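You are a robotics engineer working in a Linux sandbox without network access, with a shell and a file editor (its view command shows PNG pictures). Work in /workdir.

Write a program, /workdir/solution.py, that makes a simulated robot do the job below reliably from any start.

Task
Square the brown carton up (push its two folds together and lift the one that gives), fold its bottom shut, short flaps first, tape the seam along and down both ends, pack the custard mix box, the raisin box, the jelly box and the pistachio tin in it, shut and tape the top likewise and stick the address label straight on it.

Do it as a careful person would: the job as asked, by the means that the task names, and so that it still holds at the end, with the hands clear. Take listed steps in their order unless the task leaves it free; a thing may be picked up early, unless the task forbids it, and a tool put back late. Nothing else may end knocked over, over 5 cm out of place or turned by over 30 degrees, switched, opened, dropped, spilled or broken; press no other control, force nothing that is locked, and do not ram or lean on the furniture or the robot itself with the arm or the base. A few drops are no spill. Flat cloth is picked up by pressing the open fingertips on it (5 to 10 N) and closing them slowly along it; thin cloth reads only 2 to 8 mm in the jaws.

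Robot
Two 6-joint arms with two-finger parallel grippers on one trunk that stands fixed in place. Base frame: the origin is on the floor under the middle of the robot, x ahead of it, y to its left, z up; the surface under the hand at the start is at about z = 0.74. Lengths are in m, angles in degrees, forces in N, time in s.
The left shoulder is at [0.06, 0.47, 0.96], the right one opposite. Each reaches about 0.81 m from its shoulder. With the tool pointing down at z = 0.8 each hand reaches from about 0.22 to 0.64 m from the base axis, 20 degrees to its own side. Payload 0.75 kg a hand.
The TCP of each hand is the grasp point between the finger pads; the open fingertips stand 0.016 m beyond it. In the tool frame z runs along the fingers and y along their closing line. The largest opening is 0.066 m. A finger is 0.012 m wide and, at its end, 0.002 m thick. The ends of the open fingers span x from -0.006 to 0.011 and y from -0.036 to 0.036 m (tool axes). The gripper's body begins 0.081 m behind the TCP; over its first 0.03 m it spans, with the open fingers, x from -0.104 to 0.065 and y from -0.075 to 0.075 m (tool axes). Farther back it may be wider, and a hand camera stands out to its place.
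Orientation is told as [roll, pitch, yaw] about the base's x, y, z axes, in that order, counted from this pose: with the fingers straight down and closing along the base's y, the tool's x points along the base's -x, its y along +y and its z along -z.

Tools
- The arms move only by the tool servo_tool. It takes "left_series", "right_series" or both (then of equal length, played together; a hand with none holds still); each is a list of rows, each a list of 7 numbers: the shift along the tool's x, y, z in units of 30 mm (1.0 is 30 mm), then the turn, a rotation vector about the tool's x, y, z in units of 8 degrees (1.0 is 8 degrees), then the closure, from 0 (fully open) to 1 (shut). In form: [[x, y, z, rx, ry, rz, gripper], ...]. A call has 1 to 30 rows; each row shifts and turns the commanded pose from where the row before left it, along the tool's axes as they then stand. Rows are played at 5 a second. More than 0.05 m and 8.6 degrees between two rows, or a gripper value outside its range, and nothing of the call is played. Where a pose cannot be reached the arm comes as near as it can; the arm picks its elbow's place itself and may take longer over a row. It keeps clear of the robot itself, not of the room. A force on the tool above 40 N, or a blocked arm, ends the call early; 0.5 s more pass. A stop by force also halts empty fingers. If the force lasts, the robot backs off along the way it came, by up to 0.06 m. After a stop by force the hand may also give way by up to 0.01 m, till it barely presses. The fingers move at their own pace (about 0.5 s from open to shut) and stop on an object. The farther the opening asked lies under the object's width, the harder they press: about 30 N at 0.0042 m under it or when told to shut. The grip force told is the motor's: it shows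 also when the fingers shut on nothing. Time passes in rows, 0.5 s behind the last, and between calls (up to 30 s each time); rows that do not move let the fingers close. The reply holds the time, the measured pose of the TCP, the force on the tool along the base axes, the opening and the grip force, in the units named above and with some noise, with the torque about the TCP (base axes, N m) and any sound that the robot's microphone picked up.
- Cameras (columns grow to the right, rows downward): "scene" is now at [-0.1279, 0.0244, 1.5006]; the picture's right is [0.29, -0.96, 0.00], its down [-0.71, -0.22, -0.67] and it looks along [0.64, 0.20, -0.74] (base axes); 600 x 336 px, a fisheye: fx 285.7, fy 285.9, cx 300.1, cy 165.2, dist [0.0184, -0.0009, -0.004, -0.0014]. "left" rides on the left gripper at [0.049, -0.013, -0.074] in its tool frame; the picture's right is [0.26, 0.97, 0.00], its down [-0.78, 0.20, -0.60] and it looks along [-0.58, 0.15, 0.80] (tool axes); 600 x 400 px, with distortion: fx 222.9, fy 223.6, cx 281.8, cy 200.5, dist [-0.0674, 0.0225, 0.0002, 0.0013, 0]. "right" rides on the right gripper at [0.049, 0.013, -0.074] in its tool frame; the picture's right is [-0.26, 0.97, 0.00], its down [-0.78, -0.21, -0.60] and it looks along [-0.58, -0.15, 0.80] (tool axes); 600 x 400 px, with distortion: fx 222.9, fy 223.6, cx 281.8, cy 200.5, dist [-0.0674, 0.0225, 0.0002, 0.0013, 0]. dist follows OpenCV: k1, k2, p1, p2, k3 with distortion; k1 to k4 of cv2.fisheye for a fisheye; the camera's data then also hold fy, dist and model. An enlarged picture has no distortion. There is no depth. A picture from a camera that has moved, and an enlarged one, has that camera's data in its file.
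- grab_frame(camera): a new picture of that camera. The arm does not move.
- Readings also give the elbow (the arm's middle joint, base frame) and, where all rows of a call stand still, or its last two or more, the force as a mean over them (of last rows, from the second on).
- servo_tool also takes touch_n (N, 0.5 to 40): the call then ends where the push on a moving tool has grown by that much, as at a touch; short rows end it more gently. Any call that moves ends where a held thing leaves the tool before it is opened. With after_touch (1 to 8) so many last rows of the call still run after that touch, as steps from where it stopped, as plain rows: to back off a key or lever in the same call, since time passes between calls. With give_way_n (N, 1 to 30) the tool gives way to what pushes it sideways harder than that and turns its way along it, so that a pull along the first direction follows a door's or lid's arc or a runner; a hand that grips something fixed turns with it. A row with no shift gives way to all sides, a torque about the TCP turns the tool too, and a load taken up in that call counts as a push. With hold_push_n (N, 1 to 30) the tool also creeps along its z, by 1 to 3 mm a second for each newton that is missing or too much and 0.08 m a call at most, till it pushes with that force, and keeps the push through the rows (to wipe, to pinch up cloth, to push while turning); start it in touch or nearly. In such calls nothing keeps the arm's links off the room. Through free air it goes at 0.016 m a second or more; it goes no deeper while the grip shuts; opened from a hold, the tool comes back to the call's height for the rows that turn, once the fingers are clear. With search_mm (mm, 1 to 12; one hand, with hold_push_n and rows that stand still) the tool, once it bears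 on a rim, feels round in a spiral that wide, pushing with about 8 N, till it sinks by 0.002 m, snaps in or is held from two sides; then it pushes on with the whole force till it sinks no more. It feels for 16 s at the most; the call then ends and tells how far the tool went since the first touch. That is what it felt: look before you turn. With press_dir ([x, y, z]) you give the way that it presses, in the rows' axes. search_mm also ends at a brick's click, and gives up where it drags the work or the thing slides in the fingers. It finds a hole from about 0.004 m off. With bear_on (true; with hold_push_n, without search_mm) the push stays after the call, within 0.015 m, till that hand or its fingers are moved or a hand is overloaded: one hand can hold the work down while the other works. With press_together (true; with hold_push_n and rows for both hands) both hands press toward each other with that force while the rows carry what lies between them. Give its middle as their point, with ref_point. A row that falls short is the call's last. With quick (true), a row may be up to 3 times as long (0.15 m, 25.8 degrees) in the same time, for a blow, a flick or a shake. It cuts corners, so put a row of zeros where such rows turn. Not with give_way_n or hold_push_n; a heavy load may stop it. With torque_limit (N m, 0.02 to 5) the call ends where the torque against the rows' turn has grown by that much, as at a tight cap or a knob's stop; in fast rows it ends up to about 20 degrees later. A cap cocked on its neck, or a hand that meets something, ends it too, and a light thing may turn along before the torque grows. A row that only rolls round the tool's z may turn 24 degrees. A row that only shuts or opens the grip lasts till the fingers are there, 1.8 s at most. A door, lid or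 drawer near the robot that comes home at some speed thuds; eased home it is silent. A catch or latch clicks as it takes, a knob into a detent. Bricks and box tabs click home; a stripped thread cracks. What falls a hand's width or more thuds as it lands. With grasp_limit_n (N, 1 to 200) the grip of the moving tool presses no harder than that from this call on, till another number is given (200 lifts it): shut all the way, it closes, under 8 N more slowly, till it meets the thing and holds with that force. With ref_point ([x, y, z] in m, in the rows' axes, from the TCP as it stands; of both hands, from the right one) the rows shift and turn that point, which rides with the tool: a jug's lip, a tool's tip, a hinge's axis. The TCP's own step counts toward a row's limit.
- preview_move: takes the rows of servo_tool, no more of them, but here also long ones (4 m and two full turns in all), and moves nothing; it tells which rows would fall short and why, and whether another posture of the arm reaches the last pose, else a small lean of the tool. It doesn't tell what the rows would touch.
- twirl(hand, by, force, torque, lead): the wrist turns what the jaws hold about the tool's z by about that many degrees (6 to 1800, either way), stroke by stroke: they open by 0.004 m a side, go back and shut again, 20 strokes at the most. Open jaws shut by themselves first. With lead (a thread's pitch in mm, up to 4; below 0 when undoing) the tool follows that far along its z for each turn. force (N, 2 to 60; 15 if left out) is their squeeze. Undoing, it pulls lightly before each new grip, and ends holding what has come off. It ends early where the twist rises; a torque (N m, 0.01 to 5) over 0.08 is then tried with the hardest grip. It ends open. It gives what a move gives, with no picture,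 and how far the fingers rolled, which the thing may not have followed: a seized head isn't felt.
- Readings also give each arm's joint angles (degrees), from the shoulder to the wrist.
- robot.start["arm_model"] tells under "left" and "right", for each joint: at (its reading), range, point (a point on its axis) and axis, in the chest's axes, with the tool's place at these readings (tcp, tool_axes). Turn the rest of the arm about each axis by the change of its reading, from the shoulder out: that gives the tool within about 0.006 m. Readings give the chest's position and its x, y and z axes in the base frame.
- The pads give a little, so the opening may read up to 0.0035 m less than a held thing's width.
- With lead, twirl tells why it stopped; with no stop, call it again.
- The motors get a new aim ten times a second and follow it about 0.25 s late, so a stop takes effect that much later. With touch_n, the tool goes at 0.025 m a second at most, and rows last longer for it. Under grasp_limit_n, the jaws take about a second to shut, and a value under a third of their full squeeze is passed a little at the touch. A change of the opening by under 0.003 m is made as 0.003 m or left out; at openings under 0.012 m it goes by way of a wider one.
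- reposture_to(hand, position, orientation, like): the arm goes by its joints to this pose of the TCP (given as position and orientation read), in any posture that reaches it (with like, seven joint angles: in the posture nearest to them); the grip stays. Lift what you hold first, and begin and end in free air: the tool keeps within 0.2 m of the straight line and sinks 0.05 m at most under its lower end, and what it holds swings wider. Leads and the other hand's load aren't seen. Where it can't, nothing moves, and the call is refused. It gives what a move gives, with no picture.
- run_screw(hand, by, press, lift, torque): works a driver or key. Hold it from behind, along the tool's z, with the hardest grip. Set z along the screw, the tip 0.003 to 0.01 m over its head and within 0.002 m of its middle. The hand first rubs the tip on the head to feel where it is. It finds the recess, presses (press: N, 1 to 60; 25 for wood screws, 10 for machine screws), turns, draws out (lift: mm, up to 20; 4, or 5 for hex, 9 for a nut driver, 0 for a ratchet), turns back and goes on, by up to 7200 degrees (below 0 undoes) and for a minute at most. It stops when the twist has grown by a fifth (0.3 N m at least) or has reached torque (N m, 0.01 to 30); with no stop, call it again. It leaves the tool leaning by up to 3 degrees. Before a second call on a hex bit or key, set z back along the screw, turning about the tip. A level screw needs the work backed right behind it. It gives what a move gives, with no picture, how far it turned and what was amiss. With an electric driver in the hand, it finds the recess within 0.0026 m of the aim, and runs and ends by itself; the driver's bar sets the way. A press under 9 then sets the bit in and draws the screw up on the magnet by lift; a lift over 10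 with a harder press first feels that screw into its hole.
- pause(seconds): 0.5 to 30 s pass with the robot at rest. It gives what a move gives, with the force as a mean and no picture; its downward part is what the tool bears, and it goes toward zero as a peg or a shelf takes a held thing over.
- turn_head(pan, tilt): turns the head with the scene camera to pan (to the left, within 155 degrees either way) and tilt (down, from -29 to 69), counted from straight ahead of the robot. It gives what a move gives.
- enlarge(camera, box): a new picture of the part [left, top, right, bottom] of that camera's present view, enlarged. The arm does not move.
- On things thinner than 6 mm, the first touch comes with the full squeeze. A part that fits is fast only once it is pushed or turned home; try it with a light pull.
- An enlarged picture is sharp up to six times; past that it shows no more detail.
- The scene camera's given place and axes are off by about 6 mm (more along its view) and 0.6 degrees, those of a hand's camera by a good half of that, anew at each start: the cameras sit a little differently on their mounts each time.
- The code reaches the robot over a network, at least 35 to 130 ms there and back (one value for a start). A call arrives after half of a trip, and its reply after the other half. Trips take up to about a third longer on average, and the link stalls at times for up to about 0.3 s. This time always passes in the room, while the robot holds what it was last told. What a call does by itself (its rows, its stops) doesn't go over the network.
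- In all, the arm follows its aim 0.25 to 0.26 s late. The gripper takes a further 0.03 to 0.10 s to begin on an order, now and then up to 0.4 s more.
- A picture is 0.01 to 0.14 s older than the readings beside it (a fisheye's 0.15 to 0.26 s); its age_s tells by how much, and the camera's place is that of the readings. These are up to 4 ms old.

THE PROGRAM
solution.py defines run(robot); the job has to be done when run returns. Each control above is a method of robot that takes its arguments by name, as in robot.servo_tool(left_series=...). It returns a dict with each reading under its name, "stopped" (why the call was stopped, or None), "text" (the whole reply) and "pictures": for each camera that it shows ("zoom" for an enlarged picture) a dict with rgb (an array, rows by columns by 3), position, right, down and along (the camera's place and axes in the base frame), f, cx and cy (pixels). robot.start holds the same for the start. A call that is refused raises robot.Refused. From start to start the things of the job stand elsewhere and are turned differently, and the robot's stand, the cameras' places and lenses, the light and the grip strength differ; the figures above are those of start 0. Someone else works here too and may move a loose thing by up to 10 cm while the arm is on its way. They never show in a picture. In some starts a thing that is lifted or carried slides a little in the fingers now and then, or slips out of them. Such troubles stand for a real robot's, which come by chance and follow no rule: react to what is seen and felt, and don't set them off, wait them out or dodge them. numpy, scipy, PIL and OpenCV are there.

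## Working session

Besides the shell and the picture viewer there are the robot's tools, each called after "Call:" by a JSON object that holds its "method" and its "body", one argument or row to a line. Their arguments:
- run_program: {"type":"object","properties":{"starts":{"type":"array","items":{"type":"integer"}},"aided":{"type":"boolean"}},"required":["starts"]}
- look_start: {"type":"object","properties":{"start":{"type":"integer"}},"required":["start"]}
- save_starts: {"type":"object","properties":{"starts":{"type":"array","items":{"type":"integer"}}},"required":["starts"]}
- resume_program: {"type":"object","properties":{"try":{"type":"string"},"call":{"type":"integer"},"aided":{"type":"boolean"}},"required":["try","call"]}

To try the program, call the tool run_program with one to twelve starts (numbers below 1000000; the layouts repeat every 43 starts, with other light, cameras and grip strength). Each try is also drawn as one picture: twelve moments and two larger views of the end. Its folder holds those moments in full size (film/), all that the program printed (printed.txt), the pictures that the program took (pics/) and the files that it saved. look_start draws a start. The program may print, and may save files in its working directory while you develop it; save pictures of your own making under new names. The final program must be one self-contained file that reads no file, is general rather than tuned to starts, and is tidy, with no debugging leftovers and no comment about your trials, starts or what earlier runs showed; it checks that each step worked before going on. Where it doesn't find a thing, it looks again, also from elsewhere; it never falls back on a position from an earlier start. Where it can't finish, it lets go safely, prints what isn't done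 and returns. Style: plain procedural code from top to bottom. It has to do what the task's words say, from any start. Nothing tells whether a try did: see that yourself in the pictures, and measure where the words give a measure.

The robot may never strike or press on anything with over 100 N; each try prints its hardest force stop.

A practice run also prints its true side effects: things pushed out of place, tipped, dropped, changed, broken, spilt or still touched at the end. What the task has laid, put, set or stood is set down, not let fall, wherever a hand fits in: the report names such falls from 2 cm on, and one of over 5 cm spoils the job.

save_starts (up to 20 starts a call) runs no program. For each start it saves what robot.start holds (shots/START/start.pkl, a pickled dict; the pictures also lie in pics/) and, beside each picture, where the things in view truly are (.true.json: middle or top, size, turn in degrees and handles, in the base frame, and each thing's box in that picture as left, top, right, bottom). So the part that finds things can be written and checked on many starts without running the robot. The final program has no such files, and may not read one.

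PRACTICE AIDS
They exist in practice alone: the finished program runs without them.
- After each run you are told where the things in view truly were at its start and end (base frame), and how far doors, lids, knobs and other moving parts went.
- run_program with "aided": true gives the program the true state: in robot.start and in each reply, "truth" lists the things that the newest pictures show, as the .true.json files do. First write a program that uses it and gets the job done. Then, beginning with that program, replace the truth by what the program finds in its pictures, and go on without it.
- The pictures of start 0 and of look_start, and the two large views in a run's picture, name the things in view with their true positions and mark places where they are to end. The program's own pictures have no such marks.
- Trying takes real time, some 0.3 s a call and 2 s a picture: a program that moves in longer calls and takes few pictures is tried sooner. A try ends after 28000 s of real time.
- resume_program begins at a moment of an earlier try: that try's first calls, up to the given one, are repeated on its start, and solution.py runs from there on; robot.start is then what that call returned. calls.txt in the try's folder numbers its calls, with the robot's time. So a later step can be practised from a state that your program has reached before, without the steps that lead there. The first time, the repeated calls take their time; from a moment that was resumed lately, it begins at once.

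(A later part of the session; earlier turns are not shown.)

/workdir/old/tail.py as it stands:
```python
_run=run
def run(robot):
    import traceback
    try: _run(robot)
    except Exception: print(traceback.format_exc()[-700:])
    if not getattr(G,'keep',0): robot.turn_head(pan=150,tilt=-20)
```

```bash
cd /workdir && cat s/40_tape.py s/70_job.py
```

```text
# ---------------------------------------------------------------- taping
# The gun's axes: x from the handle to the roller, z along the roll's axle.

ROLLER, GUN_GRIP = vec(0.1415, -0.0505, 0.003), vec(-0.04, -0.017, -0.019)
GUN_HAND, UPRIGHT_GUN, WALL_FORCES = leaning(-X, 4, X), 9, (5.3, 6.3, 7.3)
GUN_WAY = vec(0.47, -0.47, TABLE + 0.3)
GUN_OUTLINE = np.array([(x, y, z) for x, y in ((0.15, -0.06), (0.08, 0.04), (0.03, 0.062), (-0.153, -0.03))
                        for z in (-0.029, 0.029)])


def held_gun(numbers):
    """The gun's middle and axes in the tool's axes, from how it has turned and slid in the fingers."""
    axes = GUN_HAND.T @ Rotation.from_rotvec(np.radians(numbers[:3])).as_matrix()
    return -axes @ (GUN_GRIP + numbers[3:]), axes


def gun_grip(place):
    middle, axes = vec(place[0], place[1], TABLE + 0.029), rot(Z, place[2])
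    tips = middle + axes @ GUN_GRIP
    for skew in (0, 3, -3, 6, -6, 9, -9, 12, -12):
        hand = rot(Z, skew) @ axes @ GUN_HAND
        postures = [solve('right', (tips + Z * up, hand)) for up in (0, 0.1, 0.2)]
        if all(allowed(q) and abs(q[5] - postures[0][5]) < 90 and abs(q[5]) < 167 for q in postures):
            return tips, hand
    raise RuntimeError('the tape gun lies out of reach')


def on_gun_way(tips, axes, up=0.0):
    """The pose half way between the gun's place and the carton, with the wrist rolled as at the gun's place."""
    return GUN_WAY + Z * up, rot(Z, -heading(tips - shoulder('right'))) @ axes


def take_gun():
    """Lifts the gun in a light grip, so that its nose sinks till the handle lies against the hand."""
    place = state['places']['tape gun'] if 'tape gun' in state['places'] else find_thing('tape gun')
    arms['right']['grip'] = 0.0
    for _ in range(6):
        tips, axes = gun_grip(place)
        swing(right=(tips + Z * 0.11, axes), wait=3)
        near = sight('right', lying_gun, place, (0.01, 0.01, 5), 0.06, place[2] + np.arange(-30, 31, 6))
        if near is None:
            park('right')
            place = find_thing('tape gun', place)
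            continue
        place, before = near, tips
        tips, axes = gun_grip(place)
        if np.linalg.norm(tips - before) > 0.02 or abs(solve('right', (tips, axes))[5] - arms['right']['joints'][5]) > 30:
            continue
        move(right=(tips + Z * 0.05, axes), speed=0.015)
        settle('right')
        if lies_at([grab('right')], lying_gun(place)) and approach('right', (tips, axes)):
            jaws(right=1, grasp_limit_n=14)
            brief(f'gun {read_gap("right")} {state["reply"]["right_finger_force"]}')
            if 0.016 < read_gap('right') < 0.028:
                state.setdefault('gun_home', place)
                state['places'].pop('tape gun', None)
                hold_gun(vec(0, 47, 0, 0, 0, 0))
                move(right=(tips + Z * 0.02, axes), speed=0.005)
                move(right=(tips + Z * 0.155, axes), speed=0.015)
                jaws(right=1, grasp_limit_n=200)
                brief(f'gun {read_gap("right")} {state["reply"]["right_finger_force"]}')
                move(right=[(tips + Z * 0.2, axes), on_gun_way(tips, axes)], speed=0.02)
                return
            jaws(right=0)
        move(right=shifted('right', Z * 0.08), speed=0.015)
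    raise RuntimeError('the tape gun cannot be picked up')


def hold_gun(numbers):
    middle, axes = held_gun(numbers)
    state['gun'] = numbers
    arms['right'].update(holds='tape gun', point=middle + axes @ ROLLER, load=middle + GUN_OUTLINE @ axes.T)


def gun_in_hand(numbers, hub=False):
    (tips, hand), (middle, axes) = read_pose('right'), held_gun(numbers)
    return gun_shape(tips + hand @ middle, hand @ axes, hub)


def measure_gun(pictures, guesses, spread):
    """Notes how the gun sits in the fingers, from the guess that comes to fit the pictures best."""
    hold_gun(max((measure(pictures, gun_in_hand, guess, spread) for guess in guesses), key=lambda found: found[2])[0])
    for p in pictures: seen(p, gun_in_hand, state['gun'], 0, 0)


def gun_sits_well(play=0.0):
    """Follows with the hand's camera how the gun gives way in the fingers; a tilt within the play is left to right itself."""
    picture = dict(grab('right'), dark=-1)
    numbers, share, count = fit(lambda numbers: [(picture, gun_in_hand(numbers, hub)) for hub in (False, True)],
                                state['gun'], (2, 4, 4, 0.001, 0.0005, 0.001), (0.014, 0.008, 0.005, 0.003))
    brief('', state.update(share=share))
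    numbers[1] += np.clip(state['gun'][1] - numbers[1], -play, play)
    hold_gun(numbers)
    return (share > 0.35 and count > 40 and 24 < numbers[1] < 60 and np.linalg.norm(numbers[3:]) < 0.016
            and 0.019 < read_gap('right') < 0.027)


def gun_at(box, u, z, lean):
    """The hand's pose with the roller over the seam and the handle leaning along it."""
    down = -Z * cos(lean) - box['along'] * sin(lean)
    axle = np.cross(Z, box['along'])
    axes = np.column_stack([down, np.cross(axle, down), axle]) @ held_gun(state['gun'] * (0, 1, 0, 0, 0, 0))[1].T
    return in_reach('right', box_point(box, u, 0, z), axes, arms['right']['point'], 0.592)


def roller_place(box):
    """Where the roller is: along the seam, across it and over the rim."""
    tips, axes = read_pose('right')
    offset = tips + axes @ arms['right']['point'] - box_point(box, 0, 0, 0)
    return vec(offset @ box['along'], offset @ np.cross(box['along'], Z), offset[2])


def roll(box, u, z, lean, push=np.zeros(3), speed=0.006):
    """Leads the roller there and gives the sounds that were heard. What the arm misses by is made up for next time."""
    state['heard'] = ''
    tips, axes = gun_at(box, u, z, lean)
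    move(right=(tips + state['steer'], axes), speed=speed, free=False, push={'right': push})
    miss = box_point(box, *roller_place(box)) - box_point(box, u, 0, z)
    miss = miss - push * (push @ miss) / max(push @ push, 1e-6)
    state['steer'] = np.clip(state['steer'] - 0.6 * miss, -0.015, 0.015)
    well = gun_sits_well(1.5 * (push[2] < 0))
    gun_note(f'{u:.3f} {z:.3f} L{lean:.0f} F{np.linalg.norm(push):.1f} {state["heard"]} {ints(roller_place(box)*1000)} g{read_gap("right")*1000:.1f} n={ints(state["gun"]*(1,1,1,1e3,1e3,1e3))} s={state["share"]:.1f} st={ints(box_axes(box)@state["steer"]*1000)}')
    if not well:
        raise RuntimeError('the tape gun has slipped in the fingers')
    return state['heard']


def lay_along(box, *places):
    """Rolls over the top from place to place. Where no tape comes off the roll, it goes back and presses harder."""
    for start, end in zip(places, places[1:]):
        for force in (11, 15, 19):
            if force > 11 or abs(roller_place(box)[1]) > 0.0055:
                for u in roller_place(box)[0], start:
                    roll(box, u, 0.024, UPRIGHT_GUN)
                roll(box, start, 0.016, UPRIGHT_GUN, -Z * force)
            if 'rip' in roll(box, end, 0.016, UPRIGHT_GUN, -Z * force):
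                break
        else:
            raise RuntimeError('the tape does not stick to the seam')


def hold_corner(box):
    """The left hand makes way for the gun and presses on the far left corner instead."""
    way = rot(Z, -47) @ box['along']

    def corner(z, out=0.0):
        return box_point(box, 0.06, 0.06, z) + way * out, leaning(way, 62, way)

    back_off('left', 0.018)
    arms['left']['grip'] = 0.8
    move(left=[corner(0.03, 0.03), corner(0.015)], speed=0.015)
    move(left=corner(0.004), speed=0.005, free=False, push={'left': -Z * 12})


def back_off(hand, distance):
    """Takes the load off the fingertips and draws them back."""
    move(**{hand: arms[hand]['aim']}, free=False)
    move(**{hand: shifted(hand, unit(Z * 0.5 - arms[hand]['aim'][1][:, 2]) * distance)}, speed=0.006, free=False)


def press_wall(box, end, z, lean, force):
    """Presses the roller on an end wall, less hard as the gun twists in the fingers."""
    eased = 4.4 if lean > 60 else 3.1
    force = np.interp(abs(state['gun'][2]), (6.5, 8.5, 13, 16), (force, eased, eased, eased - 0.8))
    return roll(box, 0.122 * end, z, lean, -box['along'] * end * force, 0.004)


def hover(box, u, z, lean):
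    """Brings the roller to that place beside the carton, and makes sure that it has got there."""
    for _ in range(4):
        roll(box, u, z, lean, speed=0.01)
        if np.linalg.norm(roller_place(box) - (u, 0, z)) < 0.004:
            return


def tape_right_end(box):
    """Lays the tape up the right wall, over the edge and along the top as far as the left hand allows."""
    swing(right=gun_at(box, -0.21, 0.03, -20), turn=8, wait=3)
    measure_gun([close_up(grab('scene'), gun_in_hand(state['gun'])), grab('right')],
                [state['gun'] + vec(0, more, 0, 0, 0, 0) for more in (-10, 0, 10)], (2, 8, 2, 0.006, 0.001, 0.004))
    if not gun_sits_well():
        raise RuntimeError('the tape gun does not sit right in the hand')
    gun_note('hang')
    state['steer'] = np.zeros(3)
    for force in WALL_FORCES:
        move(right=gun_at(box, -0.15, -0.04, -55), speed=0.02)
        hover(box, -0.128, -0.04, -55)
        for z in (-0.038, -0.04, -0.032):
            press_wall(box, -1, z, -55, force)
        heard = ''.join(press_wall(box, -1, z, -55, force) for z in (-0.022, -0.012, -0.003))
        roll(box, -0.126, 0.004, -50)
        roll(box, -0.118, 0.024, -25, speed=0.01)
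        hover(box, -0.1, 0.025, UPRIGHT_GUN)
        heard += roll(box, -0.1, 0.016, UPRIGHT_GUN, -Z * 11)
        if 'rip' in heard and 'snap' not in heard:
            return lay_along(box, -0.1, -0.065, -0.03)
        move(right=[gun_at(box, -0.1, 0.035, 0), gun_at(box, -0.16, 0.03, -25)], speed=0.015)
    raise RuntimeError('the tape does not stick to the right end')


def tape_left_end(box):
    """Lays the tape along the rest of the top, over the edge and down the left wall, and cuts it there."""
    lay_along(box, -0.03, 0.005, 0.04, 0.075)
    for force in WALL_FORCES:
        roll(box, 0.098, 0.016, UPRIGHT_GUN, -Z * 11)
        roll(box, 0.1, 0.024, UPRIGHT_GUN)
        roll(box, 0.122, 0.018, 45, speed=0.01)
        hover(box, 0.129, -0.002, 69)
        heard = [press_wall(box, 1, z, 69, force) for z in (-0.002, -0.004, -0.013, -0.022)]
        if 'rip' in ''.join(heard[2:]) and 'snap' not in ''.join(heard):
            break
        move(right=[gun_at(box, 0.145, -0.022, 69), gun_at(box, 0.14, 0.03, 45)], speed=0.015)
        hover(box, 0.07, 0.026, UPRIGHT_GUN)
        roll(box, 0.07, 0.016, UPRIGHT_GUN, -Z * 11)
    else:
        raise RuntimeError('the tape does not stick to the left end')
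    for again, aside in enumerate((0, 0.009, -0.009, 0)):
        seam = dict(box, centre=box['centre'] + np.cross(box['along'], Z) * aside)
        if again:
            hover(seam, 0.129, -0.031, 69)
        if any('rip' in press_wall(seam, 1, z, 69, force + 0.4 * again) for z in (-0.031, -0.04)):
            break
    for lean in (56, 46, 41, 36, 31, 26):
        if press_wall(seam, 1, -0.041, lean, force).endswith('snap'):
            break
    else:
        raise RuntimeError('the tape is not cut')
    move(right=gun_at(box, 0.145, -0.04, 42), speed=0.006, free=False)
    move(right=[gun_at(box, 0.16, 0.04, 25), gun_at(box, 0.1, 0.1, 0), gun_at(box, -0.2, 0.1, -10)], speed=0.02)


def put_gun_back():
    """Sets the gun's nose on the table and lowers the handle; if it has slipped, the head sees first how it hangs."""
    tips, axes = gun_grip(state['gun_home'])
    forward = unit(axes[:, 0] * vec(1, 1, 0))
    nose = vec(*(tips + forward * 0.19)[:2], TABLE)

    def lowered(angle, up=0.0):
        arm = tips + forward * state['gun'][3] + Z * max(state['gun'][5] - 0.004, 0) - nose
        return in_reach('right', nose + rot(np.cross(Z, forward), angle) @ arm + Z * up, axes, reach=0.6)

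    swing(right=on_gun_way(tips, axes, 0.05), turn=8, wait=3)
    if not gun_sits_well():
        measure_gun([enlarge(grab('scene'), GUN_WAY, 0.2)],
                    [vec(0, turn, 0, slide, 0, 0) for turn in range(25, 96, 10) for slide in np.arange(0.01, -0.1, -0.015)],
                    (5, 6, 8, 0.008, 0.002, 0.005))
    gun_note(f'lay down n={ints(state["gun"]*(1,1,1,1e3,1e3,1e3))} s={state["share"]:.1f}')
    steepest = min(state['gun'][1] + 4, 85)
    move(right=lowered(steepest, 0.035))
    move(right=[lowered(angle) for angle in np.linspace(steepest, 0, 8)], speed=0.01, free=False)
    release('right')
    state['places']['tape gun'] = state['gun_home']
    move(right=shifted('right', Z * 0.13))


def covered(picture, points, across):
    """Whether tape, which is deeper in colour than the card beside it, lies on both sides of these points."""
    beside, on = (np.array([sample(picture['saturation'], project(picture, points + across * v)) for v in (-far, far)])
                  for far in (0.055, 0.006))
    print('  tape', np.round(np.nanmedian(beside), 2), np.round(on.min(0), 1))
    return (on > 1.18 * np.nanmedian(beside)).mean() > 0.85


def is_taped(box, depth):
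    """Looks along the seam and down the left end with the head, and down the right end with the right hand."""
    across = np.cross(box['along'], Z)
    seam = np.linspace(box_point(box, -0.1, 0, SHUT), box_point(box, 0.1, 0, SHUT), 14)
    left, right = (np.linspace(box_point(box, u, 0, -0.004), box_point(box, u, 0, -depth), 6) for u in (0.108, -0.108))
    picture = close_up(grab('scene'), box['shape'])
    arms['right']['grip'] = 0.0
    view = looking_at('right', right[0] - Z * 0.074, unit(Z * 1.3 - box['along']), 0.3, box['along'])
    swing(right=in_reach('right', *view), wait=3)
    seen_from_right = grab('right')
    park('right')
    return covered(picture, seam, across) & covered(picture, left, across) & covered(seen_from_right, right, across)
# ---------------------------------------------------------------- the job

BENCH, TIPPING = vec(0.375, -0.21, 122), vec(0.295, -0.17, 94)
AJAR = (80, 80, 72, 72)


def bring_to(goal):
    """Finds the carton and, unless it stands there, takes it to the goal."""
    for _ in range(4):
        box = find_again()
        if not box['lying'] and (np.abs(wrap(box['place'] - goal)) < (0.018, 0.018, 6)).all():
            brief('stands ' + fl(box))
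            return box
        expect(goal, box['rim'], box['flaps'])
        if box['open']:
            stand_up(box, goal)
        else:
            slide(box, goal)
        park(*HANDS)
    raise RuntimeError('the carton cannot be brought into place')


def find_tube(near):
    """Place of the carton and the angle by which it has risen."""
    spread, headings = (0.01, 0.01, 5, 10), near[2] + TURNS
    guess = max((match('scene', flat_shape, vec(*near[:3], angle), spread, 0.15, headings) for angle in range(2, 100, 18)),
                key=lambda found: found[1])[0]
    return find('carton', flat_shape, guess, spread, least=0.55)


def open_carton():
    place = find_tube(state['places']['carton']) if state['tried_folds'] else vec(0, 0, 0, 0)
    if place[3] < 8:
        place = lay_ready()
    state['places']['carton'], state['tried_folds'] = place[:3], True
    middle, along = frame_at(place)
    if len(place) == 3 or place[3] < 78:
        square_up(place)
        park(*HANDS)
        middle = middle - along * fold_travel(place)
    rim = middle + along * 0.075 - np.cross(along, Z) * WALL / 2
    if abs(find_carton((vec(*rim[:2], heading(along)), BOTTOM_UP, (0, 0, 0, 0), True))['shear']) > 14:
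        raise RuntimeError('the carton has not stayed square')
    brief('lying ' + fl('bottom'))


def shut_and_tape():
    box = bring_to(BENCH)
    if box['open']:
        fold_short_flaps(box)
        expect(box['place'], box['rim'], (55, 55, 0, 0))
        expect(box['place'], box['rim'], AJAR)
        fold_long_flaps(box)
    else:
        arms['right']['grip'] = 0.0
        swing(right=over_seam(box, FLAP + 0.005), wait=3)
    take_over_seam(box)
    park('right')
    box = find_carton((box['place'], box['rim'], (), False))
    expect(box['place'], box['rim'], AJAR)
    take_gun()
    tape_right_end(box)
    hold_corner(box)
    tape_left_end(box)
    put_gun_back()
    back_off('left', 0.05)
    release('left')
    park(*HANDS)
    state['strips'].append(box['rim'])
    if not is_taped(find_carton((box['place'], box['rim'], (), False)), 0.044 if state['strips'].count(box['rim']) < 2 else 0.028):
        raise RuntimeError('the tape leaves part of the seam bare')
    brief('sealed ' + fl(state['box']))


def turn_over():
    if not find_again()['lying']:
        box = bring_to(off_edge(TIPPING))
        rim = box['centre'] + np.cross(box['along'], Z) * 0.105
        expect(vec(*rim[:2], box['place'][2]), UPRIGHT, lying=True)
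        tip_over(box)
        park(*HANDS)
        if not find_again()['lying']:
            raise RuntimeError('the carton has not tipped over')
    brief('tipped ' + fl('top'))


def make_ready_for_packing():
    box = bring_to(BENCH)
    spread_flaps(box)
    park(*HANDS)
    if find_carton((box['place'], UPRIGHT, (-5, 0, -20, -27), False))['flaps'][2:].max() > -8:
        raise RuntimeError('the long flaps do not stay open')


def fetch_label():
    """Takes the label, with the carton drawn nearer where the feeder stands behind it."""
    place = find('label', label_shape, vec(0.53, 0.05, 0), reach=0.35)
    end, along = frame_at(place)
    bring_to(BENCH if (end - along * 0.12)[1] > -0.03 else off_edge(TIPPING))
    take_label(place)


def label_carton():
    hand, skew = state['label']
    if arms[hand]['holds']:
        stick_label(find_again(), hand, skew)
    check_label(find_again())
    print(lab())


def put_board_back():
    if state['board'] is None:
        return
    home = state['board'][0]
    bring_to(vec(0.34, max(home[1] - 0.228, -0.29), 94))
    for _ in range(4):
        place = state['board'][1] = find_board(state['board'][1], 0.05)
        if place[1] < home[1] + 0.03:
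            return
        state['board'][1] = shove('left', place, BOARD_SIZE, place[1] - home[1] - 0.01, 0.004)
    raise RuntimeError('the board does not go back to its place')


def let_go(hand):
    """Sets down what the hand holds, but for the label, or notes where it was lost, and draws the hand back."""
    aim_at_reading(hand)
    holds, (x, y, z) = arms[hand]['holds'], arms[hand]['aim'][0]
    if holds in (*GOODS, 'tape gun'):
        jaws(**{hand: 1})
    if holds == 'label':
        move(**{hand: shifted(hand, Z * 0.05)}, speed=0.01)
    elif holds == 'tape gun' and read_gap(hand) > 0.008:
        move(right=shifted(hand, Z * max(0.01, GUN_WAY[2] + 0.05 - z)), speed=0.015)
        put_gun_back()
    elif holds in GOODS:
        move(**{hand: shifted(hand, Z * max(0.01, TABLE + (0.24 if y < -0.08 else 0.1) - z))}, speed=0.015)
        if read_gap(hand) > 0.012:
            hand_over(hand, holds)
        else:
            release(hand)
            state['goods'][holds] = vec(x, y, 0, TABLE)
            state['dropped'].add(holds)
    else:
        release(hand, min(arms[hand]['grip'], 0.65))
        back_off(hand, 0.03)
        move(**{hand: shifted(hand, Z * 0.02)})


def attempt(name, step, *details):
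    """Does a step, and tells whether it got through without trouble."""
    try:
        step(*details)
        return True
    except (RuntimeError, state['robot'].Refused) as trouble:
        print(f'TROUBLE [{CALL[0]}] {name}: {trouble}', where())
        return False


def put_down_here(hand):
    """Lowers what the hand still holds till it meets something, and lets go of it."""
    aim_at_reading(hand)
    approach(hand, shifted(hand, Z * (TABLE + 0.015 - arms[hand]['aim'][0][2])))
    place, holds = read_pose(hand)[0], arms[hand]['holds']
    release(hand)
    if holds in GOODS:
        state['goods'][holds] = vec(*place[:2], 0, TABLE)
        state['dropped'].add(holds)
    move(**{hand: shifted(hand, Z * 0.06)}, speed=0.015)


def recover():
    """Frees both hands and moves them aside; tells whether that worked."""
    for hand in HANDS[::-1]:
        if not any(attempt(f'draw the {hand} hand back', let_go, hand) for _ in range(3)) and arms[hand]['holds']:
            attempt(f'empty the {hand} hand', put_down_here, hand)
    if any(arms[hand]['holds'] not in (None, 'label') for hand in HANDS):
        return False
    if any(attempt('move the arms aside', park, *HANDS) for _ in range(2)):
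        for hand in HANDS:
            attempt(f'steady the {hand} arm', reposture, hand, arms[hand]['joints'])
    return True


def achieve(name, step, *details):
    """Does a step, and begins it anew where it goes wrong."""
    for _ in range(6):
        if attempt(name, step, *details):
            return True
        if not recover():
            break
    return False


STEPS = [('find the things', survey), ('make room', make_room), ('square the carton up', open_carton),
         ('shut and tape the bottom', shut_and_tape), ('turn the carton over', turn_over),
         ('stand the carton open', make_ready_for_packing), *[('pack the ' + name, pack, name) for name in GOODS],
         ('shut and tape the top', shut_and_tape), ('take the label', fetch_label), ('stick the label on', label_carton),
         ('leave the board in its place', put_board_back)]


def run(robot):
    wake_up(robot)
    for number, step in enumerate(STEPS):
        if not achieve(*step):
            for hand in HANDS:
                if arms[hand]['holds']:
                    attempt(f'empty the {hand} hand', put_down_here, hand)
            attempt('move the arms aside', park, *HANDS)
            print('Not done:', '; '.join(name for name, *_ in STEPS[number:]))
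            return
    print('Done: the carton is packed, taped and labelled.')
```

```bash
cd /workdir && cat s/27_room.py s/50_pack.py; cat x/drop.py; cat x/k.py; cat x/q.py; cat b.py
```

```text
# ---------------------------------------------------------------- making room

def shove(hand, place, size, distance, level=0.0):
    """Pushes a flat thing towards the other hand, with both open fingertips at its edge. Gives where it should be then.

    The fingertips glide on the table, or at the given level over it.
    """
    quarters = int(np.round((90 - place[2]) / 90))
    middle, way = frame_at(place + vec(0, 0, 90 * quarters + 90 + 90 * SIDE[hand]))

    def tips(travel, up=0.002 + level):
        return {hand: in_reach(hand, middle + way * (travel - size[quarters % 2] / 2 - 0.006) + Z * up, tool_axes(-Z, -way))}

    arms[hand]['grip'] = 0.0
    swing(**tips(-0.016, 0.11))
    move(**tips(-0.016, 0.02), speed=0.015)
    settle(hand)
    for travel in (-0.016, distance + 0.004):
        move(**tips(travel), speed=0.008, free=False, push={hand: -Z * 2 * (level == 0)})
    move(**tips(distance - 0.015, 0.008), speed=0.008, free=False)
    move(**tips(distance - 0.015, 0.11), speed=0.02)
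    park(hand)
    return place + vec(*way[:2], 0) * distance


def find_board(guess, reach, turns=TURNS / 2):
    for more in (0, 0.08):
        picture = enlarge(grab('scene'), frame_at(guess)[0], 0.18 + reach + more)
        place = spot(picture, board_shape, guess, reach + more, guess[2] + turns)
        if place is not None:
            print('board', place)
            return place
    raise RuntimeError('the board is not to be seen')


def make_room():
    """Where the board with the goods lies in front of the robot, pushes it to the left."""
    for _ in range(3):
        middle = vec(*np.mean([state['places'][name][:2] for name in GOODS], 0), 0)
        if middle[1] > 0.07:
            return
        place = find_board(middle, 0.012, np.arange(0, 180, 3))
        room = table_goes_on(frame_at(place)[0] + Y * 0.14, Y, 0.06) + 0.07
        print('room', room)
        goal = shove('right', place, BOARD_SIZE, min(0.125 - place[1], room))
        state['board'] = [place if state['board'] is None else state['board'][0], goal]
        for name in GOODS:
            state['places'][name] = find_thing(name, state['places'][name] + goal - place)
            state['goods'][name] = np.append(state['places'][name], BOARD)
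    raise RuntimeError('the board cannot be pushed aside')
# ---------------------------------------------------------------- packing

HANDOVER = vec(0.29, -0.035, 0, TABLE)
FLOOR = TABLE + 0.008


def hits_carton(pose):
    """Whether a hand in this pose would be in the way of the open carton's walls or flaps."""
    box = state['box']
    points = pose[0] + np.vstack([OUTLINE, OUTLINE * (0.5, 0.5, 1)]) @ pose[1].T - box_point(box, 0, 0, 0)
    u, v, z = np.abs(points @ box['along']), np.abs(points @ np.cross(box['along'], Z)), points[:, 2]
    return ((u < 0.118) & (v < 0.078 + 0.45 * np.maximum(z, 0)) & (z < FLAP + 0.005)).any()


def roomiest(hand, poses):
    """Of several poses, one beside the carton that leaves the joints most room."""
    def room(pose):
        joints = solve(hand, pose)
        if not allowed(joints):
            return -999
        return min((joints - JOINT_LOW).min(), (JOINT_HIGH - joints).min(), 40) - abs(joints[5]) / 100 - 50 * hits_carton(pose)
    return max(poses, key=room)


def goods_grip(name, numbers, side, lean):
    """The hand over a thing at (x, y, heading, foot), with its camera towards that side."""
    return frame_at(numbers, numbers[3] + goods_size(name)[2] - 0.016)[0], leaning(-side, lean, side)


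def draw_clear(name, numbers):
    """Draws a thing to where it can be gripped, with a fingertip on its top, and gives where it should be then."""
    def tips(numbers, up=0.0):
        return in_reach('left', frame_at(numbers, top + up)[0], leaning(way, 42, way))

    way, top = rot(Z, -20) @ state['box']['along'], numbers[3] + goods_size(name)[2]
    goal = np.append(off_edge(HANDOVER)[:2], numbers[2:])
    park('right')
    arms['left']['grip'] = 1.0
    swing(left=tips(goal, 0.12))
    move(left=tips(numbers, 0.02), speed=0.015)
    for stage in (numbers, goal):
        move(left=tips(stage), speed=0.006, free=False, push={'left': -Z * 5})
        brief('drag ' + str(TR[name]['centre']))
    move(left=tips(goal, 0.08), speed=0.015)
    park('left')
    return goal


def take_goods(hand, name, numbers, lean):
    """Looks, picks the thing up and lifts it a little."""
    def shape_at(numbers):
        return goods_shape(name, numbers, numbers[3])

    def grip(numbers):
        along = frame_at(numbers)[1]
        sides = (X, -X, Y, -Y)[:2 if lean else 4] if 'tin' in name else (along, -along)
        return roomiest(hand, [in_reach(hand, *goods_grip(name, numbers, side, lean), reach=0.586) for side in sides])

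    def look_again(numbers):
        state['goods'][name] = find(name, shape_at, numbers, (0.01, 0.01, 5, 0.0001), headings=headings)
        return state['goods'][name]

    spread, headings = (0.01, 0.01, 5, 0.005), range(0, 180, 10)
    for _ in range(7):
        place, axes = grip(numbers)
        if hits_carton((place, axes)) or -axes[2, 2] < cos(lean + 13):
            numbers = look_again(draw_clear(name, numbers))
            continue
        arms[hand]['grip'] = 0.0
        swing(**{hand: (place + Z * 0.07, axes)}, wait=3)
        near = sight(hand, shape_at, numbers, spread, 0.06, headings)
        if near is None:
            park(hand)
            numbers = look_again(numbers)
            continue
        numbers, before = near, place
        place, axes = grip(numbers)
        turned = np.linalg.norm(rotvec(axes.T @ arms[hand]['aim'][1]))
        if np.linalg.norm(place - before) > 0.02 or turned > 25 or hits_carton((place, axes)):
            continue
        move(**{hand: (place + Z * 0.028, axes)}, speed=0.015)
        settle(hand)
        if lies_at([grab(hand)], shape_at(numbers)) and approach(hand, (place, axes)):
            jaws(**{hand: 1}, grasp_limit_n=10)
            brief(f'take {name} {read_gap(hand)}')
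            place, axes = read_pose(hand)
            held = (shape_at(numbers)[0][1] - place) @ axes
            if abs(read_gap(hand) - goods_size(name)[1]) < 0.006:
                arms[hand].update(holds=name, load=held)
                move(**{hand: shifted(hand, Z * 0.03)}, speed=0.01)
                return
            release(hand)
        move(**{hand: shifted(hand, Z * 0.07)}, speed=0.015)
    raise RuntimeError(f'the {name} cannot be picked up')


def set_down(hand, pose, height):
    """Lowers what the hand holds from that height till it stands, lets go and rises again."""
    place, axes = pose
    swing(**{hand: (place + Z * height, axes)})
    settle(hand)
    brief(f'over {read_gap(hand)}')
    for _ in range(2):
        if approach(hand, (place + Z * 0.012, axes)):
            move(**{hand: (place - Z * 0.001, axes)}, speed=0.004, free=False)
            break
        brief('touched')
        if read_pose(hand)[0][2] < place[2] + 0.025:
            move(**{hand: shifted(hand, -Z * 0.008)}, speed=0.004, free=False)
            break
    else:
        raise RuntimeError(f"the {arms[hand]['holds']} has not come down in its place")
    brief('down')
    release(hand)
    move(**{hand: (place + Z * height, axes)}, speed=0.015)


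def hand_over(hand, name):
    """Sets the thing down where both hands reach it."""
    place, lean = off_edge(HANDOVER), 10 * (hand == 'right')
    set_down(hand, roomiest(hand, [goods_grip(name, place, side, lean) for side in (X, -X)]), 0.06)
    state['goods'][name] = place
    park(hand)


def is_packed(box, name, foot):
    """Looks into the carton with the right hand."""
    arms['right']['grip'] = 0.0
    swing(right=looking_at('right', box_point(box, 0, 0, -0.05), Z, 0.3, -box['along']), wait=3)
    score, place = search(grab('right'), lambda place: goods_shape(name, place, FLOOR + foot), box['centre'], 0.09, range(0, 180, 15))[0]
    print('packed?', name, round(score, 2), place)
    park('right')
    return score > 0.3


def find_dropped(name):
    """Seeks a thing that has slipped out of the fingers; it may have landed on its side."""
    def shape_at(numbers):
        return goods_shape(name, numbers, numbers[3])

    def fits(on_side):
        state['on_side'] = on_side
        return match('scene', shape_at, state['goods'][name], spread, 0.2, headings)[1] + 0.1 * (name not in on_side)

    spread, headings = (0.01, 0.01, 5, 0.0001), range(0, 180, 10)
    if 'tin' not in name:
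        state['on_side'] = max(state['on_side'] - {name}, state['on_side'] | {name}, key=fits)
    state['goods'][name] = find(name, shape_at, state['goods'][name], spread, 0.2, headings)


def pack(name):
    """Puts the thing into that end of the carton which is less full."""
    box = bring_to(BENCH)
    end = min(state['stacks'], key=state['stacks'].get)
    foot = state['stacks'][end]
    if name not in state['dropped'] or not is_packed(box, name, foot):
        if name in state['dropped']:
            find_dropped(name)
            state['dropped'].remove(name)
        if state['goods'][name][1] > off_edge(HANDOVER)[1] + 0.035:
            take_goods('left', name, state['goods'][name], 0)
            hand_over('left', name)
        take_goods('right', name, state['goods'][name], 10)
        inside = vec(*box_point(box, 0.046 * end, 0, 0)[:2], 0, FLOOR + foot)
        set_down('right', goods_grip(name, inside, box['along'] * end, 10), 0.21 - foot)
        if not is_packed(box, name, foot):
            state['dropped'].add(name)
            raise RuntimeError(f'the {name} is not seen in the carton')
    state['stacks'][end] += goods_size(name)[2]
    print(inbox(name))
def gun_truth():
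    t=TR['red tape gun']; d=vec(*t['centre'])-vec(*t['handles'][0])
    return f"c={ints(vec(*t['centre'])*1000)} yaw={t['yaw']} tilt={t['tilt']} hd={heading(d):.0f} hz={t['handles'][0][2]}"
def drop_once(rng,box):
    take_gun()
    tips,axes=gun_grip(state['gun_home'])
    legs=[((tips+Z*0.2,axes),on_gun_way(tips,axes)),(on_gun_way(tips,axes),gun_at(box,-0.21,0.03,-20)),(gun_at(box,-0.21,0.03,-20),gun_at(box,-0.15,-0.04,-55)),
          (gun_at(box,-0.2,0.1,-10),on_gun_way(tips,axes,0.05)),(on_gun_way(tips,axes,0.05),(tips+Z*0.2,axes))]
    k=rng.integers(5); s=rng.uniform(0,0.8); a,b=legs[k]
    move(right=[a,between(a,b,s)],speed=0.02,wait=0)
    arms['right']['grip']=0.56
    try: move(right=between(a,b,s+0.2),speed=0.02,wait=3)
    except RuntimeError: pass
    at=ints(read_pose('right')[0]*1000)
    release('right'); pause(2); park('right'); TR.pop('red tape gun'); grab('scene')
    print(f'DROP [{CALL[0]}] leg {k} {s:.1f} rim {box["rim"]:.2f} tips {at} ->', gun_truth() if 'red tape gun' in TR else 'GONE')
def main():
    survey()
    rng=np.random.default_rng(int(state['places']['tape gun'][0]*1e6))
    for k in range(5):
        box=dict(centre=frame_at(BENCH)[0],along=frame_at(BENCH)[1],rim=(BOTTOM_UP,UPRIGHT)[rng.integers(2)]); state['box']=box
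        drop_once(rng,box)
        if 'red tape gun' not in TR or TR['red tape gun']['tilt']>5: return
def where(): return '<'.join(f'{f.name}:{f.lineno}' for f in traceback.extract_tb(__import__('sys').exc_info()[2])[::-1][:5])
def inbox(n):
    t=TR[n]; c,u,a=truebox(); o=vec(*t['centre'])-c; return f"IN {n[:4]} uvz={ints(vec(o@u,o@a,o[2])*1000)} yaw={wrap(t['yaw']-heading(u),180):.0f} tilt={t.get('tilt')}"
def lab():
    t=TR['address label']; c,u,a=truebox(); o=vec(*t['centre'])-c
    return f"LAB uvz={ints(vec(o@u,o@a,o[2])*1000)} yaw={wrap(t['yaw']-heading(u),90):.0f} tilt={t.get('tilt')} z={t['foot_top_z']} c={ints(c[:2]*1000)}"
def stages(a=0,b=99):
    for i,s in list(enumerate(STEPS))[a:b]:
        print(f'== {i} {s[0]} [{CALL[0]}] t={state["reply"]["time_s"]}')
        if not achieve(*s): print('GAVE UP'); return
    print(f'== END [{CALL[0]}] t={state["reply"]["time_s"]}'); state['keep']=True
def main(): stages(11)
#!/usr/bin/env python3
"""b.py EXPERIMENT [RUN CALL]: build solution.py; CALL counts as in the log of that run; prints the resume arguments"""
import sys,glob,pickle,os,re
def rundir(n): return glob.glob(f"/workdir/runs/{n}" if "_" in n else f"/workdir/runs/{int(n):03d}_*")[0]
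def load(n):
    f=open(rundir(n)+'/dat.pkl','rb'); o=[]
    while True:
        try: o.append(pickle.load(f))
        except EOFError: return o
def offset(n):
    m=re.search(r'^BASE=(\d+)',open(rundir(n)+'/solution.py').read(),re.M); return int(m.group(1)) if m else 0
def sources(): return ''.join(open(f).read()+'\n\n' for f in sorted(glob.glob('/workdir/s/*.py')))
if __name__=='__main__':
    src=sources()+open('dbg.py').read()
    for f in sys.argv[1].split(','): src+=open('x/'+f+'.py').read()
    if len(sys.argv)>2:
        assert int(sys.argv[3])<=load(sys.argv[2])[-1][0], 'beyond the end'
        d=[x for x in load(sys.argv[2]) if x[0]<=int(sys.argv[3])][-1]; base=offset(sys.argv[2])+int(sys.argv[3])
        src+=f"\nBASE={base}\nSAVED='{pickle.dumps((d[1],d[4],d[3])).hex()}'\n"; pickle.dump(d,open('/tmp/from.pkl','wb'))
        print('resume',os.path.basename(rundir(sys.argv[2])),base)
    elif os.path.exists('/tmp/from.pkl'): os.remove('/tmp/from.pkl')
    src+=open('tail.py').read(); compile(src,'s','exec'); open('solution.py','w').write(src)
```

```bash
cd /workdir && cat dbg.py tail.py clean.py; ls runs | tail -40; ls runs/114_start0* runs/114_start0*/pics | tail -20
```

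```text
# ======== debugging layer
import pickle, traceback, copy
np.set_printoptions(precision=4, suppress=True, linewidth=220)
_log=open('log.txt','w'); _dat=open('dat.pkl','wb'); TR={}; CALL=[0]
def print(*a):
    _log.write(' '.join(str(x) for x in a)+'\n'); _log.flush()
class Spy:
    def __init__(s,r): s.r=r; s.start=r.start; s.Refused=r.Refused; s.take(r.start)
    def take(s,r):
        if 'truth' in r: TR.update({t['name']:t for t in r['truth']})
    def __getattr__(s,n):
        def f(**k):
            dump()
            r=getattr(s.r,n)(**k); CALL[0]+=1; s.take(r)
            short=[(a,b) for a,b in r.items() if 'out of reach' in a]
            if short: print('SHORT',CALL[0],short)
            if r.get('stopped'): print('STOP',CALL[0],r['stopped'][:110])
            std=('heard','right joints','left joints','time_s','left_','right_','chest','head','pictures','text','truth','stopped','taken')
            o={a:b for a,b in r.items() if not a.startswith(std+('stops so far',))}
            if o and n!='enlarge': print('   R',CALL[0],str(o)[:200])
            return r
        return f
def dump():
    if 'reply' in state:
        keep={k:v for k,v in state.items() if k not in('robot','reply') and not k.startswith('pic')}
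        pickle.dump((CALL[0],copy.deepcopy(arms),{k:v for k,v in state['reply'].items() if k not in('pictures','text','arm_model')},dict(TR),keep),_dat); _dat.flush()
LAST={}
def ints(v): return ','.join(str(int(round(x))) for x in v)
def brief(tag='',*quiet):
    if quiet: return
    s=f'[{CALL[0]}] {tag}'
    for h in HANDS:
        p,R=read_pose(h); c=arms[h]['aim']
        if np.linalg.norm(LAST.get(h,0)-c[0])>1e-4: s+=f' |{h[0]} '+ints((p-Z*TABLE)*1000)+' e'+ints((p-c[0])*1000)+' F'+ints(read_force(h))
        LAST[h]=c[0]
    print(s)
def T(n=''): return TR['brown carton'+(' '+n if n else '')]
def has(n): return 'brown carton '+n in TR
def wall():
    for n,t in TR.items():
        if 'wall' in n: return t['now'] if 'back' not in n else round(180-t['now'],1)
def fl(w='bottom'):
    if isinstance(w,dict): w='top' if w['rim']<.15 else 'bottom'
    if not has('inside'): return ''
    return ' '.join(f"{n[0]}={T(n+f' {w} flap')['now']:.0f}" for n in('left','right','front','back') if has(n+f' {w} flap'))+f" w={wall()} c={ints(vec(*T('inside')['top'])*1000)} {T('inside')['yaw']:.0f}"
def truebox():
    t=T('inside'); u=vec(-cos(t['yaw']),-sin(t['yaw']),0); u*=np.sign(u[1]); c=vec(*t['top']); c[2]=TABLE
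    return c+u*(-.075*cos(wall())),u,np.cross(u,Z)
def tr(*names):
    for n,t in TR.items():
        if not names or any(x in n for x in names): print('   T',{k:v for k,v in t.items() if k not in('box','shut_open','moves')})
def shot(point,half=70,cam='scene'):
    p=grab(cam); return enlarge(p,point,half/p['f']*np.linalg.norm(point-p['position']))
def restore():
    if 'SAVED' in globals():
        a,k,t=pickle.loads(bytes.fromhex(SAVED)); [arms[h].update(a[h]) for h in a]; state.update(k)
        for n,v in t.items(): TR.setdefault(n,v)
        if state.get('gun_home') is None: state.pop('gun_home',None)
def tbox(rim):
    c,u,_=truebox(); return dict(centre=c,along=u,rim=rim)

NSEEN=[0]
def seen(p,shape_at,numbers,share,count):
    shape=shape_at(numbers); im=p['rgb'].copy(); f,n=contour(p,shape,4)
    if f:
        for u,v in project(p,contour_points(shape,f)): cv2.circle(im,(int(round(u)),int(round(v))),1,(0,255,255),-1)
    NSEEN[0]+=1; cv2.imwrite(f'seen_{NSEEN[0]:02}.jpg',im[...,::-1]); numbers=np.array(numbers)
    print(f'[{CALL[0]}] seen {NSEEN[0]} {p["camera"]}',ints(numbers[:2]*1000),np.round(numbers[2:],1),f'{share:.2f}',count)

def gun_note(tag):
    if 'red tape gun' not in TR or 'box' not in state: return brief(tag)
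    t=TR['red tape gun']; c=vec(*t['centre']); d=unit(c-vec(*t['handles'][0])); P,R=read_pose('right'); hint=R@held_gun(state['gun'])[1][:,2]; best=None
    for a in np.arange(0,360,.5):
        n=rot(d,a)@unit(np.cross(d,X+Y*.1)); gx=rot(n,-10.3)@d
        e=abs(np.degrees(np.arccos(np.clip(n[2],-1,1)))-t['tilt'])+2*(1-n@hint)+abs(wrap(heading(gx)-t['yaw'],180))*.02
        if best is None or e<best[0]: best=(e,np.column_stack([gx,np.cross(n,gx),n]))
    M=best[1]; b,u,a=truebox(); o=c+M@(ROLLER*(1,1,0))-b-Z*state['box']['rim']; e=P-arms['right']['aim'][0]; E=np.array([u,a,Z])
    print(f"[{CALL[0]}] {tag} true={ints(E@o*1000)} dR={ints(rotvec((R@held_gun(state['gun'])[1]).T@M))} c={ints(b[:2]*1000)}")
def read_force(hand): return vec(*state['reply'][hand + '_force'])
def box_axes(box): return np.array([box['along'],np.cross(box['along'],Z),Z])

def run(robot):
    robot=Spy(robot)
    try:
        wake_up(robot); restore(); main()
    except Exception: print(traceback.format_exc()[-800:])
    dump()
    if not state.get('keep'): robot.r.turn_head(pan=150,tilt=-20)
#!/usr/bin/env python3
"""clean.py: the final solution.py, without the logging"""
import re,b,ast,builtins
head=open('/workdir/head.txt').read()
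out=[]
for line in b.sources().split('\n'):
    t=line.strip()
    if t.startswith("print(f'TROUBLE"): line=line[:len(line)-len(t)]+"print(f'Trouble while trying to {name}: {trouble}')"
    elif re.match(r"print\('(Not done|Done)",t): pass
    elif re.match(r"(LAST\.clear\(\); )?(brief|print|seen|gun_note)\(|for p in pictures: seen",t): continue
    out.append(line)
src=head+re.sub(r'\n{4,}','\n\n\n','\n'.join(out)).rstrip()+'\n'
tree=ast.parse(src); known=set(dir(builtins)); used={}
for n in ast.walk(tree):
    if isinstance(n,ast.FunctionDef): known.add(n.name)
    elif isinstance(n,ast.arg): known.add(n.arg)
    elif isinstance(n,ast.alias): known.add(n.asname or n.name)
    elif isinstance(n,ast.ExceptHandler) and n.name: known.add(n.name)
    elif isinstance(n,ast.Name):
        if isinstance(n.ctx,ast.Store): known.add(n.id)
        else: used[n.id]=used.get(n.id,0)+1
print('unknown',set(used)-known)
for f in tree.body:
    if isinstance(f,ast.FunctionDef):
        if f.name not in used and f.name!='run': print('unused function',f.name)
        ld={n.id for n in ast.walk(f) if isinstance(n,ast.Name) and isinstance(n.ctx,ast.Load)}
        st={n.id for n in ast.walk(f) if isinstance(n,ast.Name) and isinstance(n.ctx,ast.Store)}|{n.arg for n in ast.walk(f) if isinstance(n,ast.arg)}
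        if st-ld-{'_'}: print('unused in',f.name,st-ld-{'_'})
    elif isinstance(f,ast.Assign):
        for n in ast.walk(f):
            if isinstance(n,ast.Name) and isinstance(n.ctx,ast.Store) and n.id not in used and n.id.isupper(): print('unused',n.id)
open('/workdir/solution.py','w').write(src); print(len(src.split('\n')),'lines, longest',max(map(len,src.split('\n'))))
109_start56
109_start57
110_start2
110_start44
110_start45
110_start48
110_start54
110_start56
110_start58
110_start59
110_start60
110_start61
110_start62
110_start63
111_start2
112_start2
113_start64
113_start65
113_start66
113_start67
113_start68
113_start69
113_start70
113_start86
113_start89
113_start90
113_start92
113_start94
114_start0
114_start1
114_start11
114_start13
114_start16
114_start18
114_start23
114_start26
114_start3
114_start5
114_start6
114_start8
054_right.json
054_right.png
058_right.json
058_right.png
061_right.json
061_right.png
064_scene.json
064_scene.png
065_zoom.json
065_zoom.png
066_zoom.json
066_zoom.png
067_zoom.json
067_zoom.png
071_right.json
071_right.png
073_right.json
073_right.png
091_scene.json
091_scene.png
```

```bash
cd /workdir && for d in runs/114_*; do echo $d; grep -h 'DROP\|Error' $d/printed.txt | cut -c1-200; done
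```

```text
runs/114_start0
runs/114_start1
runs/114_start11
runs/114_start13
runs/114_start16
runs/114_start18
runs/114_start23
runs/114_start26
runs/114_start3
runs/114_start5
runs/114_start6
runs/114_start8
```

```bash
cd /workdir && for d in runs/114_*; do echo $d; grep -h 'DROP\|Error' $d/log.txt | cut -c1-200; done; ls runs/114_start0 runs/113_start69; cat runs/113_start69/printed.txt; cat runs/113_start67/printed.txt; cat runs/113_start70/printed.txt; grep -n 'TROUBLE\|GAVE' runs/110_start61/log.txt | cut -c1-250
```

```text
runs/114_start0
DROP [72] leg 0 0.4 rim 0.18 tips 463,-509,1014 -> c=378,-467,789 yaw=3.0 tilt=90 hd=4 hz=0.772
runs/114_start1
    raise RuntimeError(f'the {hand} hand cannot reach {np.round(pose[0], 3)}')
RuntimeError: the right hand cannot reach [ 0.475 -0.466  1.046]
runs/114_start11
DROP [69] leg 0 0.4 rim 0.11 tips 462,-514,1013 -> c=378,-642,769 yaw=-20.0 tilt=0 hd=-10 hz=0.769
DROP [90] leg 1 0.2 rim 0.18 tips 500,-463,1072 -> c=274,-493,767 yaw=83.0 tilt=176 hd=73 hz=0.761
runs/114_start13
DROP [70] leg 3 0.4 rim 0.18 tips 497,-450,1137 -> GONE
runs/114_start16
DROP [74] leg 4 0.7 rim 0.18 tips 424,-542,961 -> c=297,-367,767 yaw=50.0 tilt=176 hd=40 hz=0.761
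runs/114_start18
    raise RuntimeError(f'a move was {stopped}')
RuntimeError: a move was stopped in row 6 (right hand): the held thing left the tool; the commanded pose is now the measured one
runs/114_start23
    raise RuntimeError(f'the {hand} hand cannot reach {np.round(pose[0], 3)}')
RuntimeError: the right hand cannot reach [ 0.478 -0.464  1.05 ]
runs/114_start26
    raise RuntimeError(f'the {hand} hand cannot reach {np.round(pose[0], 3)}')
RuntimeError: the right hand cannot reach [ 0.477 -0.469  1.04 ]
runs/114_start3
DROP [70] leg 1 0.4 rim 0.18 tips 517,-462,1086 -> c=396,-553,789 yaw=69.0 tilt=90 hd=69 hz=0.772
runs/114_start5
DROP [72] leg 4 0.5 rim 0.11 tips 444,-556,1000 -> c=329,-436,767 yaw=30.0 tilt=176 hd=20 hz=0.761
runs/114_start6
    raise RuntimeError(f'the {hand} hand cannot reach {np.round(pose[0], 3)}')
RuntimeError: the right hand cannot reach [ 0.475 -0.466  1.047]
runs/114_start8
DROP [71] leg 4 0.2 rim 0.18 tips 490,-481,1037 -> c=375,-424,769 yaw=1.0 tilt=0 hd=11 hz=0.769
DROP [91] leg 2 0.0 rim 0.11 tips 557,-457,1003 -> c=511,-355,772 yaw=161.0 tilt=4 hd=172 hz=0.77
DROP [110] leg 2 0.3 rim 0.18 tips 558,-459,1040 -> c=661,-613,767 yaw=159.0 tilt=176 hd=147 hz=0.761
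runs/113_start69:
calls.txt
film
film.png
pics
printed.txt
solution.py

runs/114_start0:
calls.txt
dat.pkl
film
film.png
log.txt
pics
printed.txt
seen_01.jpg
seen_02.jpg
seen_03.jpg
seen_04.jpg
seen_05.jpg
seen_06.jpg
seen_07.jpg
solution.py
Trouble while trying to shut and tape the bottom: a move was stopped in row 10 (right hand): the held thing left the tool; the commanded pose is now the measured one
Trouble while trying to shut and tape the bottom: the tape gun is not to be seen
Trouble while trying to shut and tape the bottom: the tape gun is not to be seen
Trouble while trying to shut and tape the bottom: the tape gun is not to be seen
Trouble while trying to shut and tape the bottom: the tape gun is not to be seen
Trouble while trying to shut and tape the bottom: the tape gun is not to be seen
Not done: shut and tape the bottom; turn the carton over; stand the carton open; pack the custard mix box; pack the pistachio tin; pack the jelly box; pack the raisin box; shut and tape the top; take the label; stick the label on; leave the board in its place
Trouble while trying to shut and tape the bottom: a move was stopped in row 20 (right hand): the held thing left the tool; the commanded pose is now the measured one
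Done: the carton is packed, taped and labelled.
Trouble while trying to shut and tape the top: a move was stopped in row 7 (right hand): the force on the tool passed its limit at 40 N (the readings are from after the stop); the commanded pose is now the measured one
Done: the carton is packed, taped and labelled.
88:TROUBLE [180] shut and tape the bottom: a move was stopped in row 11 (right hand): the held thing left the tool; the commanded pose is now the measured one play:244<move:279<take_gun:1427<shut_and_tape:1994<attempt:2085
108:TROUBLE [240] shut and tape the bottom: the tape gun cannot be picked up take_gun:1431<shut_and_tape:1994<attempt:2085
128:TROUBLE [299] shut and tape the bottom: the tape gun cannot be picked up take_gun:1431<shut_and_tape:1994<attempt:2085
156:TROUBLE [377] shut and tape the bottom: the tape gun is not to be seen find:674<find_thing:779<take_gun:1408<shut_and_tape:1994<attempt:2085
176:TROUBLE [436] shut and tape the bottom: the tape gun cannot be picked up take_gun:1431<shut_and_tape:1994<attempt:2085
197:TROUBLE [498] shut and tape the bottom: the tape gun cannot be picked up take_gun:1431<shut_and_tape:1994<attempt:2085
198:GAVE UP
```

```bash
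cd /workdir && for s in 0 3 11 5 16 8; do ls runs/114_start$s/pics | grep 'scene.png' | tail -1; done; cat montage.py; cat > /tmp/crop.py <<'E'
import cv2,glob,json,numpy as np,sys
ims=[]
for s in (0,3,11,5,16,8):
    f=sorted(glob.glob(f'/workdir/runs/114_start{s}/pics/*_scene.png'))[-1]
    im=cv2.imread(f); ims.append(cv2.resize(im[60:300,330:600],None,fx=2,fy=2,interpolation=cv2.INTER_CUBIC))
cv2.imwrite('/workdir/v/m.png',np.vstack([np.hstack(ims[:3]),np.hstack(ims[3:])]))
E
python3 /tmp/crop.py
```

```text
091_scene.png
088_scene.png
111_scene.png
090_scene.png
094_scene.png
135_scene.png
import sys
from PIL import Image, ImageDraw
def montage(files,out,cols=3,scale=1.0):
    ims=[Image.open(f).convert('RGB') for f in files]
    import json,os
    for k,f in enumerate(files):
        j=f[:-4]+'.json'
        if os.path.exists(j):
            d=json.load(open(j))
            if d.get('down',[0,0,-1])[2]>0.2: ims[k]=ims[k].rotate(180)
    w=int(max(i.width for i in ims)*scale);h=int(max(i.height for i in ims)*scale)
    rows=(len(ims)+cols-1)//cols
    M=Image.new('RGB',(w*cols,h*rows))
    for k,(i,f) in enumerate(zip(ims,files)):
        i=i.resize((int(i.width*scale),int(i.height*scale)),Image.LANCZOS)
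        ImageDraw.Draw(i).text((3,3),'/'.join(f.split('/')[-3:]),fill=(0,255,0))
        M.paste(i,((k%cols)*w,(k//cols)*h))
    M.save(out)
if __name__=='__main__':
    montage(sys.argv[4:],sys.argv[1],int(sys.argv[2]),float(sys.argv[3]))
```

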